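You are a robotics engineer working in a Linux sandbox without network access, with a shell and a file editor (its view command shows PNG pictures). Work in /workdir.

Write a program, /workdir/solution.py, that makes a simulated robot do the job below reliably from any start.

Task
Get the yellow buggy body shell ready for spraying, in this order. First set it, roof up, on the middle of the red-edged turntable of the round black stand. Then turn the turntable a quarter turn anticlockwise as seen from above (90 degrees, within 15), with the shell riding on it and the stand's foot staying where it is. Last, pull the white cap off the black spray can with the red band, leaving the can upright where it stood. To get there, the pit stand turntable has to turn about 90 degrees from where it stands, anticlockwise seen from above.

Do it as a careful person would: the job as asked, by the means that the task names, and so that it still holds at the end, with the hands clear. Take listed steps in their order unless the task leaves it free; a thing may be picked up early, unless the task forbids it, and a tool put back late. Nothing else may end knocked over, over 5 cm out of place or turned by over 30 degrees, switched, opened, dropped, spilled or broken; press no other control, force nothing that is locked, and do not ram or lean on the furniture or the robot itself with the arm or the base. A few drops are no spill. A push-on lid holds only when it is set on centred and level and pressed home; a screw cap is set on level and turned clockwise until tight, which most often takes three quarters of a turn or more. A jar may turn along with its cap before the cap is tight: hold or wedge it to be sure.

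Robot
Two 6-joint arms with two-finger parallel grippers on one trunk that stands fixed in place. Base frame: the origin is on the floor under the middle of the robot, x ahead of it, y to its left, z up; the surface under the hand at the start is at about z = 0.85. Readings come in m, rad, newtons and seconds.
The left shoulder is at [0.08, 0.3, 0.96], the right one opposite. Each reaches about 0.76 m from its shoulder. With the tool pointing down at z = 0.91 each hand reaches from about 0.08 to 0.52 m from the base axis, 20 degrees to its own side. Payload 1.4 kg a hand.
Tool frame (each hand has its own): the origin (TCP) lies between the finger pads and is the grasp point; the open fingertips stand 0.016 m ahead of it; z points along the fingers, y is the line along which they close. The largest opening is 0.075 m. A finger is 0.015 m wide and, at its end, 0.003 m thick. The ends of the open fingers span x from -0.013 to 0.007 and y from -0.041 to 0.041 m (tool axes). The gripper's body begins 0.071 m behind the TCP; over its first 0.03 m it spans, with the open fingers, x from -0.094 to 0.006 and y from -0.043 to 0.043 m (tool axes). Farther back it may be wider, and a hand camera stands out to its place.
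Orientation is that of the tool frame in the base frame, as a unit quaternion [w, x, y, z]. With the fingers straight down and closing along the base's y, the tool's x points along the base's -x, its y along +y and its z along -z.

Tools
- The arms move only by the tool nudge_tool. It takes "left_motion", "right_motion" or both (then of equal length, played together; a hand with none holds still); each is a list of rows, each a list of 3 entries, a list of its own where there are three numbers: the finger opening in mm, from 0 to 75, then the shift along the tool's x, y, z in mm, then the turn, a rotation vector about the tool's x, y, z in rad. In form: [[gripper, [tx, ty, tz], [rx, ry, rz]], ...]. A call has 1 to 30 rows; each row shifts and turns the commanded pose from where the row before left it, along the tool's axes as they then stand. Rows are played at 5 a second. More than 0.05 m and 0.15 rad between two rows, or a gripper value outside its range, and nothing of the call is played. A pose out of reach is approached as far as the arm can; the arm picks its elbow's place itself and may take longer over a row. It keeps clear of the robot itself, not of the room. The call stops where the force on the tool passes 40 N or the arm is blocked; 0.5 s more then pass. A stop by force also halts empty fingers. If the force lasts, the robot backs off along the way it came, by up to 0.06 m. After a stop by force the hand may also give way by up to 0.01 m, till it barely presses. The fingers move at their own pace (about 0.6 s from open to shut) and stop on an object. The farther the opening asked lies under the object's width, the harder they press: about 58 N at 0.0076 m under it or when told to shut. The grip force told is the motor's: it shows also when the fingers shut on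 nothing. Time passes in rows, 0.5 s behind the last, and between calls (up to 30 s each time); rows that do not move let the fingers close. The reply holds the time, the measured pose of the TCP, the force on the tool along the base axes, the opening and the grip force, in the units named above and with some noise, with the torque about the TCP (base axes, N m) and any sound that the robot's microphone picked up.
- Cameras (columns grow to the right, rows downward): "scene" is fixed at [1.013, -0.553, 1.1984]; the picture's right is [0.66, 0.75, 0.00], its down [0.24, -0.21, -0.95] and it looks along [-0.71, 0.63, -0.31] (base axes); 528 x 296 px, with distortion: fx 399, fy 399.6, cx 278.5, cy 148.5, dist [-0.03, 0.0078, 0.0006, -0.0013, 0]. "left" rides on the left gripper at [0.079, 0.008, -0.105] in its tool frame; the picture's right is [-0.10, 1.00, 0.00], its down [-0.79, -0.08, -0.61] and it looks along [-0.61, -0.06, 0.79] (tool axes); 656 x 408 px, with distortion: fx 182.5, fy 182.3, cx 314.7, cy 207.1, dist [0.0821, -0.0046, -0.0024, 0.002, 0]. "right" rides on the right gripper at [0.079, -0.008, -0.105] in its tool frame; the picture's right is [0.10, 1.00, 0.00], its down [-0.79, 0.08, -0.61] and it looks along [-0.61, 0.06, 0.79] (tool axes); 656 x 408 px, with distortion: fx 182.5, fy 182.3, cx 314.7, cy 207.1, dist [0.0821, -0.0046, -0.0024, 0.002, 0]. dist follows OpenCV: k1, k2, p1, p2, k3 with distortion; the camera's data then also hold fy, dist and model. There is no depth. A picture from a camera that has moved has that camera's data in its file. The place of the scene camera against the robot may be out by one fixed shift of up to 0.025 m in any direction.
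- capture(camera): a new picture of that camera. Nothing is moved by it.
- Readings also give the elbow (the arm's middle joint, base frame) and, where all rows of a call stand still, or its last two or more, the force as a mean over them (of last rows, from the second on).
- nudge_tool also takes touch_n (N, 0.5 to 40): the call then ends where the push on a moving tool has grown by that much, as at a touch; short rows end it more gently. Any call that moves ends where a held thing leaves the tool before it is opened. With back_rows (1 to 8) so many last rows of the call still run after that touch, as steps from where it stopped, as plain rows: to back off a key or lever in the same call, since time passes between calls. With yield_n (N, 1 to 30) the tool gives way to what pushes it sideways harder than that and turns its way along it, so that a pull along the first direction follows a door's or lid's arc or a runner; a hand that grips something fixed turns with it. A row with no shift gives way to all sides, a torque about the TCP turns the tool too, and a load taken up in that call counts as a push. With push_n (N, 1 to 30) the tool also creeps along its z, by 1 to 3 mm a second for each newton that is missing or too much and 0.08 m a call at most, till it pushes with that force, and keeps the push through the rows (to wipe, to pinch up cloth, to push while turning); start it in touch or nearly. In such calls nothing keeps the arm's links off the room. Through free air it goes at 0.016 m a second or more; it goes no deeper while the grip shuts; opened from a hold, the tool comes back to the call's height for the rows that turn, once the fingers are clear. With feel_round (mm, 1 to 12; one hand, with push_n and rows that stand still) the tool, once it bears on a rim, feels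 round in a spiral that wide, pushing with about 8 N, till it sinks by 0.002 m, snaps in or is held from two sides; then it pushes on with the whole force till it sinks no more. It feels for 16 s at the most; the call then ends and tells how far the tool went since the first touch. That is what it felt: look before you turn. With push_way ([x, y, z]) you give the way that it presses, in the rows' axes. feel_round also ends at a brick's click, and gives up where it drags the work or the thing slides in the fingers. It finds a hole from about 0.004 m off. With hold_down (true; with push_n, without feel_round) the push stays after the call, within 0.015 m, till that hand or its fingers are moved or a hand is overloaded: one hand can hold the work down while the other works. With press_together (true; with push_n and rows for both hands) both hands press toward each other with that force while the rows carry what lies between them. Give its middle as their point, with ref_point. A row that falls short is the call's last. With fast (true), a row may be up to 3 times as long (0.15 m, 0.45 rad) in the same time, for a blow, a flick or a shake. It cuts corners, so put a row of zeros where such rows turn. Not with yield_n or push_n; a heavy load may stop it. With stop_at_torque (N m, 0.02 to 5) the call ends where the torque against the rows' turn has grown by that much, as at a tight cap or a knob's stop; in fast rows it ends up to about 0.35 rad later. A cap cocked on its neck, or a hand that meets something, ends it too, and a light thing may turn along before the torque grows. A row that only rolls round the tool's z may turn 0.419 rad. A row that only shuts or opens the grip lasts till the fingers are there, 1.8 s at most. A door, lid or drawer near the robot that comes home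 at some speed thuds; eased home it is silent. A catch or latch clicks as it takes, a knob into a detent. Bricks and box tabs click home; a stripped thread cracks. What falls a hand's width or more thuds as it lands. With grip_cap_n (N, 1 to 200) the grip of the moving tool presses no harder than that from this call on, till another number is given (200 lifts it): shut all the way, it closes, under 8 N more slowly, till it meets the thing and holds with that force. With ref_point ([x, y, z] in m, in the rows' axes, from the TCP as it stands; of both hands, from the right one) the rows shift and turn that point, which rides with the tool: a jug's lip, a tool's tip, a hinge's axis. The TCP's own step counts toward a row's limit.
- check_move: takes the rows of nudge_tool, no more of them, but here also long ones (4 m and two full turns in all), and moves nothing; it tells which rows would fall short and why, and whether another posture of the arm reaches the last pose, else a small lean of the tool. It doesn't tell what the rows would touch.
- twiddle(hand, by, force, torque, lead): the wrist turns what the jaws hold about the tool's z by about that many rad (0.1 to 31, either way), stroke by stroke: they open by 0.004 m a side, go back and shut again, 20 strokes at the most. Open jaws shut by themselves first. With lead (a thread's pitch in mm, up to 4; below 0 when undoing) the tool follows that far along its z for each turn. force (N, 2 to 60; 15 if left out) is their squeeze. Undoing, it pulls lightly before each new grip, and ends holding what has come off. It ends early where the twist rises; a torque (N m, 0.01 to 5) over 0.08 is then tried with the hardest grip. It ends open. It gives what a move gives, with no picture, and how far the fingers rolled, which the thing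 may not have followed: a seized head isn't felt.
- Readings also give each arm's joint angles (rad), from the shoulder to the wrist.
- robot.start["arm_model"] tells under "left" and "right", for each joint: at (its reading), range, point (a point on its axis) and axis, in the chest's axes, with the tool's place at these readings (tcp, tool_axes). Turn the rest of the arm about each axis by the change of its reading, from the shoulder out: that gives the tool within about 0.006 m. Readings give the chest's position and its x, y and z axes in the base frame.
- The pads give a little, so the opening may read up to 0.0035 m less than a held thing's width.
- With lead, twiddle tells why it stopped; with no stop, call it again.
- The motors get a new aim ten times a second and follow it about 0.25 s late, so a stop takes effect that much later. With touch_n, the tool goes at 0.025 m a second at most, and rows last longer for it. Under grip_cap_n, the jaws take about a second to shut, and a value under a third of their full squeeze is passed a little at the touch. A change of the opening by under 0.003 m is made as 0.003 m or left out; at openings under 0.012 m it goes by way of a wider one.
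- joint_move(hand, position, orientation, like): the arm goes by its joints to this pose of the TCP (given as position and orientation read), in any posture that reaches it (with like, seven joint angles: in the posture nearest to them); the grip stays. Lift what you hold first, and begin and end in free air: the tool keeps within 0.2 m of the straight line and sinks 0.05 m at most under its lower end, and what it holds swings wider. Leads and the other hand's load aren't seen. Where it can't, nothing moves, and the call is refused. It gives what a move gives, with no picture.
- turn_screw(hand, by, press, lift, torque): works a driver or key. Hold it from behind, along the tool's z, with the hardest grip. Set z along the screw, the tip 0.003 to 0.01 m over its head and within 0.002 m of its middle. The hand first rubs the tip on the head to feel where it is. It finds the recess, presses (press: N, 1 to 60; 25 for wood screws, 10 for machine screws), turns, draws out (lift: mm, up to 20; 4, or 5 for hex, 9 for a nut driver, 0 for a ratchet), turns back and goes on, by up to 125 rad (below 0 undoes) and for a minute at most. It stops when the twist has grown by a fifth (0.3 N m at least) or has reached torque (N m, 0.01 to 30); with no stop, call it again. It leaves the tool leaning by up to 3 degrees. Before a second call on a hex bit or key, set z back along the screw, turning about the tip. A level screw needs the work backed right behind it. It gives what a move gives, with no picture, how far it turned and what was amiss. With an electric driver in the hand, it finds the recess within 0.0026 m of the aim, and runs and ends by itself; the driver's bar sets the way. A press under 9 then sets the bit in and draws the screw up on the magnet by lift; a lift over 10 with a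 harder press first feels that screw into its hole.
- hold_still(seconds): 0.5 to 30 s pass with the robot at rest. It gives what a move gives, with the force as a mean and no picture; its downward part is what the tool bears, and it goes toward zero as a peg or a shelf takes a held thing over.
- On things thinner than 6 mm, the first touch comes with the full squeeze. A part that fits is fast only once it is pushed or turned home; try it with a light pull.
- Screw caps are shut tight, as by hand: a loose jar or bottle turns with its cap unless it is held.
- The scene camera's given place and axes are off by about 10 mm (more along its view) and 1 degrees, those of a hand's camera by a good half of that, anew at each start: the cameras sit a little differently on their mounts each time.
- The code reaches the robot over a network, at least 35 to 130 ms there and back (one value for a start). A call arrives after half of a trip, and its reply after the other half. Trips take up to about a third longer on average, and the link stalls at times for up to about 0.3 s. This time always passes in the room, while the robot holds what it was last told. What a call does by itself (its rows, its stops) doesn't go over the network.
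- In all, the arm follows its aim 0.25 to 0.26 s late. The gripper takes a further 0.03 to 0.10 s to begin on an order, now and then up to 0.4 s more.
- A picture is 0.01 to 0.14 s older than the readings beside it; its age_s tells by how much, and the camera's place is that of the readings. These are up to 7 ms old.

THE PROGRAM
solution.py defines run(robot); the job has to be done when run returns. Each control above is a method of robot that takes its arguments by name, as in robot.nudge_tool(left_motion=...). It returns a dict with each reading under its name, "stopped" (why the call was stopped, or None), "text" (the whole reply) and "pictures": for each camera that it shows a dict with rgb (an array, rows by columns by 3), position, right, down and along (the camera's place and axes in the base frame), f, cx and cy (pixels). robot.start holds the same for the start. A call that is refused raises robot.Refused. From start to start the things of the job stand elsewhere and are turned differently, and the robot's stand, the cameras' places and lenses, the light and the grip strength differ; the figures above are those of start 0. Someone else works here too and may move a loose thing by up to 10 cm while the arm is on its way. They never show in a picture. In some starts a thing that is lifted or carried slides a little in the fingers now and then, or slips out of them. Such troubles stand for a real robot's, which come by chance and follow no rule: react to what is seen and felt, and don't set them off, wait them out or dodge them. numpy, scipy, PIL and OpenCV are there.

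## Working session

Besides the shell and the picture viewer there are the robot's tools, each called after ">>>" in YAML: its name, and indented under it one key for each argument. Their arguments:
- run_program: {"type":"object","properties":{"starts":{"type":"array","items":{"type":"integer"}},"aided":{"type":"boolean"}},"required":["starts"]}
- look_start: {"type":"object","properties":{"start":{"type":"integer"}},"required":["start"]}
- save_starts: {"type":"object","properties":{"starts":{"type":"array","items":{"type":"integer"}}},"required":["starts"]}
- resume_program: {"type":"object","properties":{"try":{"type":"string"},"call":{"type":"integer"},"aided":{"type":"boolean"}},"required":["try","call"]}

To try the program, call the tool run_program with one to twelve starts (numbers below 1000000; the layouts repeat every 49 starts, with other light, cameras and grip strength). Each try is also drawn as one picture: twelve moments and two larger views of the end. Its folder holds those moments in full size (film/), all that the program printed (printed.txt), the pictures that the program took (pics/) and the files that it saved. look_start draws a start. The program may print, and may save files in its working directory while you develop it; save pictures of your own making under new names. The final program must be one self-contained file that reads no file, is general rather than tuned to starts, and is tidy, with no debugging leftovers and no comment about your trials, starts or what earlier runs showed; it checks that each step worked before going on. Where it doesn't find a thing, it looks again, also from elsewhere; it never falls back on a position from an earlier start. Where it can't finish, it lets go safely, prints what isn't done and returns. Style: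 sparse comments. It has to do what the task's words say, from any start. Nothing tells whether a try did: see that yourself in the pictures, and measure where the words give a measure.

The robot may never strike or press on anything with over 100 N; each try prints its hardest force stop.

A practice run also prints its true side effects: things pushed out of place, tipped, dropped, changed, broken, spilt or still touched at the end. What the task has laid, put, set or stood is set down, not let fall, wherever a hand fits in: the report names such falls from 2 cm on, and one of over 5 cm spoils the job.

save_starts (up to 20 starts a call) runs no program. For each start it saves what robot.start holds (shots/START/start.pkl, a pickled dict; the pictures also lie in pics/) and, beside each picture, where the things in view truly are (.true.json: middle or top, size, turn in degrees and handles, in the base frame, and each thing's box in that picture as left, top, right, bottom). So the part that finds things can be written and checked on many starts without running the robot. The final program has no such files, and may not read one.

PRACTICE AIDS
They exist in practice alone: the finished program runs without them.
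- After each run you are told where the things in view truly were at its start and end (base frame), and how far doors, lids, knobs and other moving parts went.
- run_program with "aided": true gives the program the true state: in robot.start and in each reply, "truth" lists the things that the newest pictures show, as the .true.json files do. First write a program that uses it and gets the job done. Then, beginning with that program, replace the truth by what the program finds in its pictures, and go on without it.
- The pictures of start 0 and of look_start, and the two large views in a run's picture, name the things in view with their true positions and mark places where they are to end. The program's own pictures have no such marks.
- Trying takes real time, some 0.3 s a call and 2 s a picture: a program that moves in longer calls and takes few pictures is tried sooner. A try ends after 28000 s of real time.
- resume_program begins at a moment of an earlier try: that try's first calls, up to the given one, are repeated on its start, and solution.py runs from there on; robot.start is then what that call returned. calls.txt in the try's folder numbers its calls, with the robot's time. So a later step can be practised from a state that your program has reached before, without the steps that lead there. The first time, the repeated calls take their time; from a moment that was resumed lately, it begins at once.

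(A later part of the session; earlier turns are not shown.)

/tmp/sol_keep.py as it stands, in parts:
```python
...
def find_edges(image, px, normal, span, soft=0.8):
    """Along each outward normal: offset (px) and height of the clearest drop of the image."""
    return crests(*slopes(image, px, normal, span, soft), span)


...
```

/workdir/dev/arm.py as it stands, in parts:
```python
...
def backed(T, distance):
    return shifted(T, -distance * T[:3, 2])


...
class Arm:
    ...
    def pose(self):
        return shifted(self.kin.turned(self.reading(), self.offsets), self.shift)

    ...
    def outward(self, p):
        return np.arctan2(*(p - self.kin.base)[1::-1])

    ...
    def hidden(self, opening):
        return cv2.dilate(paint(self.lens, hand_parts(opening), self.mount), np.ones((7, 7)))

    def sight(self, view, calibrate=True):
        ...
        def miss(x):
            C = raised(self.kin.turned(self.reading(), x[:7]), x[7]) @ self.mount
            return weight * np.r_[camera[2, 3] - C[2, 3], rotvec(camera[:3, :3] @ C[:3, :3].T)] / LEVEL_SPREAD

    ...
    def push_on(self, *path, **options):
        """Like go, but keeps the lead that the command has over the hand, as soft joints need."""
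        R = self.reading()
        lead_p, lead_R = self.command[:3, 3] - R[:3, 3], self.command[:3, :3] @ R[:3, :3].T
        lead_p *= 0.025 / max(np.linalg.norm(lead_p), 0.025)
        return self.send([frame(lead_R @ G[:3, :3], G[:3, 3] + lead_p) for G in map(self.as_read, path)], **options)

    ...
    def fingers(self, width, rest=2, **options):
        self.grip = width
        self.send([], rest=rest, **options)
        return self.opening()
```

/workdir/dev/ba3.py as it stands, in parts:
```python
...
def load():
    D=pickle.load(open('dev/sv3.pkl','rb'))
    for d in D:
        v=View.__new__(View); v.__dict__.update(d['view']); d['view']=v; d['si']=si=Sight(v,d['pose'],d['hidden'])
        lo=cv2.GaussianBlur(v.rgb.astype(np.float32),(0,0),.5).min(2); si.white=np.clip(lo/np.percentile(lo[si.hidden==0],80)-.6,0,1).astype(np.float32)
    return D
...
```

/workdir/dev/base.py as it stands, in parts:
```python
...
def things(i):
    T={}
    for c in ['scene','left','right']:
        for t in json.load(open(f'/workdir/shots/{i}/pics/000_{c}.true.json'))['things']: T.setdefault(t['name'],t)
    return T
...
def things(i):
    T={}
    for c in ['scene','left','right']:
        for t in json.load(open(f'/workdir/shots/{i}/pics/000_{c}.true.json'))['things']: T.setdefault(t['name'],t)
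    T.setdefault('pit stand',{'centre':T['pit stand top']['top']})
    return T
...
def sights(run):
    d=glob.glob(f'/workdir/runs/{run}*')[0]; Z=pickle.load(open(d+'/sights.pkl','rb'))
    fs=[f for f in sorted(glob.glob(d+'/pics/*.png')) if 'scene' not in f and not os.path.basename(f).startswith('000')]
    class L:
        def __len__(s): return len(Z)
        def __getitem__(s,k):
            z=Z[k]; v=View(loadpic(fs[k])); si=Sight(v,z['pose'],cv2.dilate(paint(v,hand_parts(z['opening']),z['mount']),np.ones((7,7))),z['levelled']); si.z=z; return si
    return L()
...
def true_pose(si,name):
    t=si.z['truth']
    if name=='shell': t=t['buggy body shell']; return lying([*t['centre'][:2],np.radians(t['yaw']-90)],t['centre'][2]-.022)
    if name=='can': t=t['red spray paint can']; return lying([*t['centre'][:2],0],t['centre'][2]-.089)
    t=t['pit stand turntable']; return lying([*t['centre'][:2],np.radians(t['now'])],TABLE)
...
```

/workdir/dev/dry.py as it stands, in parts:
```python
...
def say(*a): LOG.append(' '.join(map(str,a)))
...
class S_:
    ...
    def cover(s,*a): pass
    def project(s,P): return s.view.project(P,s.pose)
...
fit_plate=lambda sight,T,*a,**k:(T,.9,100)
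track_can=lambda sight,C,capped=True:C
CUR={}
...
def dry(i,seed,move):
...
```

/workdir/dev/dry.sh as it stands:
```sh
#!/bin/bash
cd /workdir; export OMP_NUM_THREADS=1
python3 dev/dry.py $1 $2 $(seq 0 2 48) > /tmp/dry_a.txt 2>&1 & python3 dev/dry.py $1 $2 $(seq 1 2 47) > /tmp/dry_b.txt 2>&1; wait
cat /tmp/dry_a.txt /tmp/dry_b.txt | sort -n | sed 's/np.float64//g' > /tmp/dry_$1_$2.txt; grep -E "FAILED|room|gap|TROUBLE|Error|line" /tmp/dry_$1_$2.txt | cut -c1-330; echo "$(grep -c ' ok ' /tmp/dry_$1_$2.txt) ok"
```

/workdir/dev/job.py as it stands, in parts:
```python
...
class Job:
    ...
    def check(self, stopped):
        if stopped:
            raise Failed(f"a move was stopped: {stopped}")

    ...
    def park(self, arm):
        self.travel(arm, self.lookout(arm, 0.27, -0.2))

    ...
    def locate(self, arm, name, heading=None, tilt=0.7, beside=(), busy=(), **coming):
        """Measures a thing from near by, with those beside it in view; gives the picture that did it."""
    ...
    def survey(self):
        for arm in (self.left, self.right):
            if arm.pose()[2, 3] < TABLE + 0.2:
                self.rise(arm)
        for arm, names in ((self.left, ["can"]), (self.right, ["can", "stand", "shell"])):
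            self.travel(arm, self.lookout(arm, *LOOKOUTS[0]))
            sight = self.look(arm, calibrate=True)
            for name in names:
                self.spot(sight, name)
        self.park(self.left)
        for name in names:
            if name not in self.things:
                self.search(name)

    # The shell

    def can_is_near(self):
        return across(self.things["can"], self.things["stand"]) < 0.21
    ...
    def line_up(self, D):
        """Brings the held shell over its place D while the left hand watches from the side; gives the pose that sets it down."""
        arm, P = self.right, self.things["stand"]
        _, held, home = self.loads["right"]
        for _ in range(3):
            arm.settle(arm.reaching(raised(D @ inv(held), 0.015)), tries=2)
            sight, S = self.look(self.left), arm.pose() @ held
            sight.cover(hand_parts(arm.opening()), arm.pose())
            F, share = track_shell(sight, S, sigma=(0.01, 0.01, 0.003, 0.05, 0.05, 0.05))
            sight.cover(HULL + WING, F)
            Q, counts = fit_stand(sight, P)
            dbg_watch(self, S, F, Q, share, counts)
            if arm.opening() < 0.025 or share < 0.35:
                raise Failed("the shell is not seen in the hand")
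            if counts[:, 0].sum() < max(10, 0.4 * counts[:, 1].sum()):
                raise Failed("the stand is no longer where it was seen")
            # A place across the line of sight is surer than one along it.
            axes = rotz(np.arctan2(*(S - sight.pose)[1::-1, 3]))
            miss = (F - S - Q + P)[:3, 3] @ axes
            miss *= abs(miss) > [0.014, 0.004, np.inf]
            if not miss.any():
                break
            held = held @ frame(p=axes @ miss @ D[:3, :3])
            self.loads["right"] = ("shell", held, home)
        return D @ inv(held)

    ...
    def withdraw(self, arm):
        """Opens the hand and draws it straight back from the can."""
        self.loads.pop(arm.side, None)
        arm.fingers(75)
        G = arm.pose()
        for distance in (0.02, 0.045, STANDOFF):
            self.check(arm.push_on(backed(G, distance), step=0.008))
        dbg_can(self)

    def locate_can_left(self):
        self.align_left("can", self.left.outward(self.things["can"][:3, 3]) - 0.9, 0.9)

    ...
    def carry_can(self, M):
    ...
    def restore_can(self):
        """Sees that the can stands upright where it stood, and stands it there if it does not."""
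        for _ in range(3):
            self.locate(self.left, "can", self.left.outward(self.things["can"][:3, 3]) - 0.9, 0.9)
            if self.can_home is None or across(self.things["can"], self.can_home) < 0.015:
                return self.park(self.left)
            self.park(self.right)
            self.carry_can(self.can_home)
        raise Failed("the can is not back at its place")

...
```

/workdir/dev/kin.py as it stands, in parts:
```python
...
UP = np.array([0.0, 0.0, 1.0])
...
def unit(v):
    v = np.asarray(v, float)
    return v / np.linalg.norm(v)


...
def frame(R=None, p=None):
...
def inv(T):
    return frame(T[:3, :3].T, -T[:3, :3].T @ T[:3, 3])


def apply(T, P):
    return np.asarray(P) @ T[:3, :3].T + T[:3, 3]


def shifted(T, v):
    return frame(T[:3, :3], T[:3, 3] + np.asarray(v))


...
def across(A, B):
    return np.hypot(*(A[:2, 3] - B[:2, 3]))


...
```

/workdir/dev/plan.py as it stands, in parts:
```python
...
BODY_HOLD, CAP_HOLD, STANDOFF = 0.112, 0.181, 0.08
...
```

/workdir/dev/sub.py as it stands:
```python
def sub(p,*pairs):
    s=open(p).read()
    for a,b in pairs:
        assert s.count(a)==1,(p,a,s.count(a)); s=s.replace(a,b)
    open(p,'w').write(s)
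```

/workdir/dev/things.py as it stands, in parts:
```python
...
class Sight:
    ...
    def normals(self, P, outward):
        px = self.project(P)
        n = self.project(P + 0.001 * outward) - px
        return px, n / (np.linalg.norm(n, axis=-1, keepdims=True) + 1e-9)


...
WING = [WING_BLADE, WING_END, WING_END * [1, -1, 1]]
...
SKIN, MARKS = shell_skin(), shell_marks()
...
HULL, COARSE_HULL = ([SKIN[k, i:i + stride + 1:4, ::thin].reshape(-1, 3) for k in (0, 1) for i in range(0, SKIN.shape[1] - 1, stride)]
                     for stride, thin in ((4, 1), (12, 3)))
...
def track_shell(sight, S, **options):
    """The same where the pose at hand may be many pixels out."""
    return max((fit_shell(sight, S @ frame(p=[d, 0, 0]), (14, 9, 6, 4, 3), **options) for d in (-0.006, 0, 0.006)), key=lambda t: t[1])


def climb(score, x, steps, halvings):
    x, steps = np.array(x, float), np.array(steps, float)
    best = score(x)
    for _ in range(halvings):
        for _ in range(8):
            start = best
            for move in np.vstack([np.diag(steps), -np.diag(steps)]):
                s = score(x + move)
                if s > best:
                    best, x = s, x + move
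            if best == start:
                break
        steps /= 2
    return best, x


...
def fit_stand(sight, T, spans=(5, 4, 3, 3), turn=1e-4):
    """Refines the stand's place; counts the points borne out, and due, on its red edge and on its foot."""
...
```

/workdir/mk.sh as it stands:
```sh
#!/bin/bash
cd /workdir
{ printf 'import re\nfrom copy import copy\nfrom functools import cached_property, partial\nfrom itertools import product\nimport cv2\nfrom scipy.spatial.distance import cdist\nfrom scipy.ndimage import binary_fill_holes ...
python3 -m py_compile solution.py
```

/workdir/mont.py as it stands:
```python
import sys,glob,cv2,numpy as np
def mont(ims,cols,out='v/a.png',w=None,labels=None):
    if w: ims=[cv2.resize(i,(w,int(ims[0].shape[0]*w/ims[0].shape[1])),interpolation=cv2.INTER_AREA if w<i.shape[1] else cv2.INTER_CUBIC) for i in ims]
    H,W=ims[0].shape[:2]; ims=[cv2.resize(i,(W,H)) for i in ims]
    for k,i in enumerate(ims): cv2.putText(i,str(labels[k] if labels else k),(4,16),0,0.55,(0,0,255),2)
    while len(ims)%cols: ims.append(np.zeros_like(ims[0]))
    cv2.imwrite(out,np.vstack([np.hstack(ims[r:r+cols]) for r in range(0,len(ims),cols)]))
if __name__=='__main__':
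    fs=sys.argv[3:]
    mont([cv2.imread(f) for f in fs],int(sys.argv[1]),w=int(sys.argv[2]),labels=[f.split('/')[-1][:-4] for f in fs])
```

View /workdir/v/a.png

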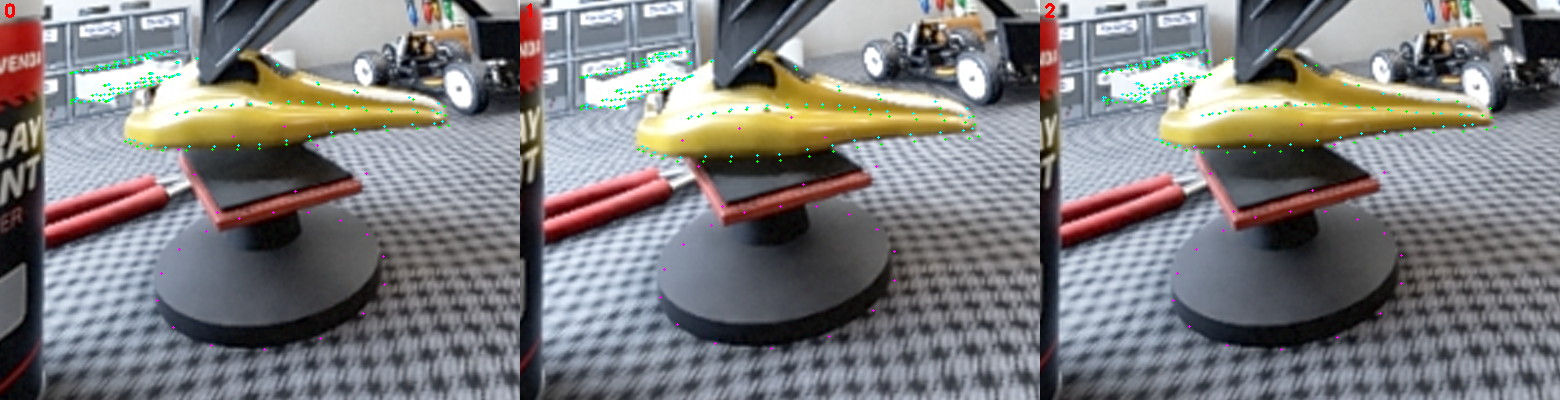

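```bash
cd /workdir && cat > dev/t102.py <<'EOF'
exec(open('dev/base.py').read())
def sideways(sight,S):
    side=unit(np.cross(UP,S[:3,3]-sight.pose[:3,3])); skin=SKIN[0].reshape(-1,3)
    P=apply(S,skin[skin[:,2]<0.001]); to=P-sight.pose[:3,3]; bearing=to@side/np.linalg.norm(to[:,:2],axis=1)
    out=[]
    for s in (1,-1):
        E=P[(s*bearing).argmax()]+np.outer([0.001,0.002,0.003,0.004,0.005],UP)
        px,n=sight.normals(E,s*side); scale=np.linalg.norm(sight.project(E+0.001*side)-px,axis=1)*1000
        d,h=find_edges(sight.yellow,px,n,12,1.0); ok=h>0.5*h.max()
        out.append(((d/scale)[ok].max(),h.max()))
    return side,out
items=[]
for d in sorted(glob.glob('runs/0[23]*')):
    if not os.path.exists(d+'/sights.pkl'): continue
    Z=pickle.load(open(d+'/sights.pkl','rb')); L=None
    for k,z in enumerate(Z):
        t=z['truth'].get('buggy body shell')
        if z['side']=='left' and t and .929<t['centre'][2]<.95 and t['tilt']<5 and 'pit stand turntable' in z['truth']:
            if L is None: L=sights(os.path.basename(d))
            items.append((os.path.basename(d),k,L))
rng=np.random.default_rng(0); E=[]
for name,k,L in items:
    si=L[k]; S=true_pose(si,'shell'); P=true_pose(si,'stand'); h=si.hidden.copy(); si.cover(HULL+WING,S); Q,c=fit_stand(si,P,(10,7,5,4,3)); si.hidden=h
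    S=shifted(S,(Q-P)[:3,3]*[1,1,0]); row=[]
    for dx in (0,.008,-.008):
        F,share=track_shell(si,S@frame(p=[dx,0,0]),sigma=(0.01, 0.01, 0.003, 0.05, 0.05, 0.05)); side,o=sideways(si,F)
        e=(F-S)[:3,3]@side*1000; row+=[e,e+(o[0][0]-o[1][0])/2*1000]
    E.append(row); print(name,k,'view',round(np.degrees(np.arctan2(*apply(inv(S),si.pose[:3,3])[1::-1]))),np.round(row,1),'ends',np.round([o[0][0]*1000,o[1][0]*1000],1),np.round([o[0][1],o[1][1]],2))
E=np.array(E); print('rms',np.sqrt((E**2).mean(0)),'max',abs(E).max(0))
EOF
OMP_NUM_THREADS=1 python3 dev/t102.py
```

```text
023_start11 7 view -84 [0.9 2.  0.5 2.1 0.6 2. ] ends [3.4 0.6] [0.66 0.64]
023_start11 8 view -85 [0.4 1.6 0.1 1.7 0.2 1.7] ends [3.6 0.7] [0.75 0.62]
023_start12 13 view -84 [0.4 2.4 0.3 2.5 0.4 2.4] ends [4.8 0.9] [0.85 0.66]
023_start7 7 view -91 [0.5 1.8 0.2 1.8 0.7 1.7] ends [4.1 2.2] [0.66 0.53]
023_start7 8 view -92 [1.2 2.8 1.1 2.7 1.4 2.8] ends [4.4 1.6] [0.64 0.55]
023_start7 13 view -90 [1.4 2.4 1.2 2.4 1.4 2.4] ends [3.5 1.5] [0.66 0.55]
023_start7 14 view -90 [0.7 2.3 0.5 2.3 2.2 2. ] ends [3.9 4.3] [0.63 0.58]
023_start7 19 view -90 [0.3 1.9 0.4 1.9 0.5 2. ] ends [4.1 1.1] [0.65 0.53]
023_start7 20 view -91 [0.5 1.8 0.3 1.9 0.8 1.7] ends [4.  2.1] [0.65 0.58]
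023_start8 14 view -85 [-0.6  1.3 -0.8  1.3 -0.7  1.3] ends [4.8 0.8] [0.61 0.62]
023_start8 15 view -86 [-0.4  1.2 -0.3  1.2 -0.2  1.2] ends [4.1 1.4] [0.62 0.62]
024_start11 7 view -85 [0.6 1.9 0.6 1.9 0.9 1.8] ends [2.3 0.4] [0.67 0.6 ]
024_start14 10 view -64 [-1.8  2.6 -1.8  2.5 -1.7  2.5] ends [ 1.8 -6.5] [0.6 0.3]
024_start14 11 view -66 [-0.3  0.3 -0.3  0.5 -0.1  0.4] ends [2. 1.] [0.6  0.31]
024_start14 16 view -62 [-1.6 -1.2 -1.9 -1.1 -1.7 -1.2] ends [1.2 0.1] [0.65 0.32]
024_start19 15 view -91 [0.6 2.8 0.8 2.6 0.8 2.7] ends [ 3.3 -0.6] [0.72 0.65]
024_start21 10 view -72 [-1.  -0.1 -1.3 -0.1 -0.8 -0.2] ends [2.7 1.4] [0.62 0.52]
024_start9 25 view -93 [1.5 2.9 1.4 2.9 1.5 2.9] ends [5.1 2.3] [0.62 0.53]
027_start108 10 view -75 [ 5.3 -0.7 -0.3  0.2  6.4 -0.8] ends [-2.  12.3] [0.57 0.52]
027_start108 11 view -77 [1.7 0.6 0.2 0.9 8.6 0.3] ends [-4.6 11.9] [0.57 0.53]
027_start113 7 view -87 [0.7 2.5 0.7 2.5 0.7 2.5] ends [ 3.3 -0.4] [0.64 0.56]
027_start114 7 view -78 [2.3 1.1 1.1 1.  3.2 1.3] ends [-1.4  2.5] [0.62 0.51]
027_start120 7 view 124 [-0.3 -3.5 -0.5 -3.3 -0.6 -3.1] ends [-2.3  2.7] [0.16 0.72]
027_start18 7 view 108 [-1.5 -5.1 -1.8 -5.2 -1.9 -5.1] ends [1.6 8. ] [0.37 0.72]
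027_start9 7 view -91 [1.3 2.7 0.7 2.8 1.6 2.6] ends [5.7 3.6] [0.62 0.57]
031_start120 7 view 125 [-1.4 -3.3 -1.1 -3.6 -1.5 -3.2] ends [-1.   2.5] [0.2  0.76]
035_start100 7 view -85 [1.1 1.9 1.  1.9 1.4 1.9] ends [1.8 0.8] [0.57 0.41]
035_start108 11 view -68 [-0.5  3.  -1.1  3.5  9.4  2.8] ends [-7.  6.] [0.54 0.28]
035_start113 7 view -84 [1.3 2.4 0.1 2.6 2.1 2.4] ends [1.9 1.3] [0.59 0.44]
035_start116 7 view 111 [-0.1 -3.6  0.1 -3.7 -0.9 -2.9] ends [-0.8  3.2] [0.26 0.53]
035_start120 7 view 122 [-1.3 -1.7 -0.7 -1.9 -2.1 -1.3] ends [ 0.3 -1.3] [0.24 0.66]
035_start120 8 view 122 [-1.2  2.2 -1.   2.  -0.9  2. ] ends [-0.4 -6.3] [0.16 0.86]
035_start120 16 view 100 [ 1.   9.6  1.5  9.8 -0.5 -2. ] ends [3.4 6.5] [0.06 0.56]
035_start125 7 view -88 [-0.1  1.4 -0.6  1.5  0.2  1.4] ends [3.7 1.3] [0.69 0.62]
036_start111 7 view 95 [ 0.1 -2.   0.2 -2.  -0.  -2. ] ends [1.1 5.1] [0.37 0.67]
036_start133 14 view 98 [-1.4 -3.4 -1.3 -3.5 -1.8 -3.5] ends [1.4 4.7] [0.32 0.75]
036_start136 10 view -86 [ 1.7  2.7 -0.4  2.8  2.2  2.7] ends [1.3 0.2] [0.56 0.38]
036_start139 10 view -70 [-0.4  2.7 -0.6  2.8  7.3 -0.7] ends [-4.5 11.5] [0.62 0.36]
036_start139 11 view -71 [-0.4  0.4 -0.5  0.4  0.1  0.2] ends [3.  2.9] [0.67 0.59]
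036_start139 12 view -72 [ 7.5 -0.3  0.7  0.1  9.7  2. ] ends [-5.6  9.7] [0.66 0.27]
036_start139 17 view -69 [ 0.   1.9 -0.7  1.5  0.2  1.3] ends [ 0.5 -1.8] [0.6  0.29]
rms [1.7639 2.7219 0.8954 2.7655 3.1682 2.2079] max [7.5004 9.5624 1.9098 9.7617 9.6855 5.1414]
```

```bash
cd /workdir && cat > /tmp/e4.py <<'EOF'
exec(open('/workdir/dev/sub.py').read())
sub('/workdir/dev/things.py',
('''def climb(score, x, steps, halvings):''','''def tail_offset(sight, S, side):
    """How far toward this side the picture has the end of the shell's tail from where the pose S has it."""
    way, rim = -np.sign(S[:3, 0] @ side), apply(S, SKIN[0, :, ::24].reshape(-1, 3))
    to = rim - sight.pose[:3, 3]
    P = rim[(way * to @ side / np.linalg.norm(to, axis=1)).argmax()] + np.outer([0.002, 0.004, 0.006], UP) + 0.003 * way * side
    px, n = sight.normals(P, way * side)
    return way * np.median(find_edges(sight.yellow, px, n, 10, 1.0)[0]) * 0.001 / np.linalg.norm(sight.project(P + 0.001 * side) - px, axis=1).mean()


def climb(score, x, steps, halvings):'''))
sub('/workdir/dev/job.py',
('''            # A place across the line of sight is surer than one along it.
''','''            # A place across the line of sight is surer than one along it. Glare can mislead the fit, so the tail's end has to agree.
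'''),
('''            miss *= abs(miss) > [0.014, 0.004, np.inf]
''','''            miss[1] = np.median([0, miss[1], miss[1] + tail_offset(sight, F, axes[:, 1])])
            say('  miss', (miss * 1000).round(1))
            miss *= abs(miss) > [0.016, 0.004, np.inf]
'''),
('''        self.loads.pop(arm.side, None)
        arm.fingers(75)
        G = arm.pose()
        for distance in (0.02, 0.045, STANDOFF):
            self.check(arm.push_on(backed(G, distance), step=0.008))
''','''        self.loads.pop(arm.side, None)
        G = arm.pose()
        arm.fingers(75)
        # The fingers are only a little wider than the can, and the soft joints stray as they change their way.
        for distance in (0.003, 0.007, 0.012, 0.018, 0.025, 0.035, 0.05, STANDOFF):
            self.check(arm.push_on(backed(G, distance), step=0.008))
            say('  back', distance, (1000 * (inv(G) @ arm.pose())[:3, 3]).round(1))
'''),
('''            self.locate(self.left, "can", self.left.outward(self.things["can"][:3, 3]) - 0.9, 0.9)
            if self.can_home is None or across(self.things["can"], self.can_home) < 0.015:
                return self.park(self.left)
            self.park(self.right)
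            self.carry_can(self.can_home)
''','''            self.park(self.left)
            self.locate(self.right, "can", tilt=0.9)
            if self.can_home is None or across(self.things["can"], self.can_home) < 0.02:
                return
            self.park(self.right)
            self.locate_can_left()
            self.carry_can(self.can_home)
'''))
sub('/workdir/dev/dry.py',("track_can=lambda","tail_offset=lambda *a:0\ntrack_can=lambda"))
s=open('/workdir/dev/t102.py').read().replace("e+(o[0][0]-o[1][0])/2*1000]","e+tail_offset(si,F,side)*1000]").replace("E.append(row); print(name","E.append(row); abs(np.array(row)).max()>4 and print(name")
open('/workdir/dev/t102.py','w').write(s)
EOF
python3 /tmp/e4.py; OMP_NUM_THREADS=1 python3 dev/t102.py; ./mk.sh job; dev/dry.sh 3 -
```

```text
027_start108 10 view -75 [ 5.3  0.8 -0.3 -1.3  6.4  1.2] ends [-2.  12.3] [0.57 0.52]
027_start108 11 view -77 [ 1.7  0.1  0.2 -0.2  8.6  0.8] ends [-4.6 11.9] [0.57 0.53]
027_start18 7 view 108 [-1.5 -6.7 -1.8 -6.9 -1.9 -6.8] ends [1.6 8. ] [0.37 0.72]
027_start9 7 view -91 [1.3 4.1 0.7 3.7 1.6 4.3] ends [5.7 3.6] [0.62 0.57]
035_start108 11 view -68 [-0.5 -1.9 -1.1 -2.2  9.4 -0.7] ends [-7.  6.] [0.54 0.28]
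035_start116 7 view 111 [-0.1 11.6  0.1 11.6 -0.9 11.9] ends [-0.8  3.2] [0.26 0.53]
035_start120 8 view 122 [-1.2  9.2 -1.   8.6 -0.9  8.7] ends [-0.4 -6.3] [0.16 0.86]
036_start139 10 view -70 [-0.4 -1.1 -0.6 -1.5  7.3 -0.2] ends [-4.5 11.5] [0.62 0.36]
036_start139 12 view -72 [7.5 0.6 0.7 0.  9.7 1. ] ends [-5.6  9.7] [0.66 0.27]
rms [1.7639 3.1021 0.8954 3.1074 3.1682 3.1269] max [ 7.5004 11.5602  1.9098 11.5772  9.6855 11.8894]
9  ok 169s cpu 9 gap ((-0.004), 'left', ['survey', 'rise']) ['plan None drag']
16  ok 164s cpu 7 gap ((0.001), 'left', ['survey', 'rise']) 
32  ok 153s cpu 8 room ((-0.032), 'right', ['survey', 'travel'], 27, array([ 0.266, -0.393,  1.117]), 40) 
49 ok
```

```bash
cd /workdir; ls; wc -l solution.py dev/{kin,cam,weave,edges,hand,body,things,arm,bench,plan,dbg,job}.py; cat mk.sh; ./mk.sh job; python3 -c "import ast;ast.parse(open('solution.py').read())"; ls runs | tail -5
```

```text
__pycache__
crop.py
dev
mk.sh
mont.py
pics
runs
shots
solution.py
start0
v
  2162 solution.py
   129 dev/kin.py
    56 dev/cam.py
    68 dev/weave.py
    40 dev/edges.py
    60 dev/hand.py
    34 dev/body.py
   432 dev/things.py
   187 dev/arm.py
   103 dev/bench.py
   319 dev/plan.py
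    60 dev/dbg.py
   642 dev/job.py
  4292 total
#!/bin/bash
cd /workdir
{ printf 'import re\nfrom copy import copy\nfrom functools import cached_property, partial\nfrom itertools import product\nimport cv2\nfrom scipy.spatial.distance import cdist\nfrom scipy.ndimage import binary_fill_holes, gaussian_filter1d\nfrom scipy.spatial import cKDTree\n'; for f in kin cam weave edges hand body things arm bench plan dbg "$@"; do cat dev/$f.py; printf '\n\n'; done; } > solution.py
python3 -m py_compile solution.py
036_start139
036_start140
036_start146
037_start113
037_start146
```

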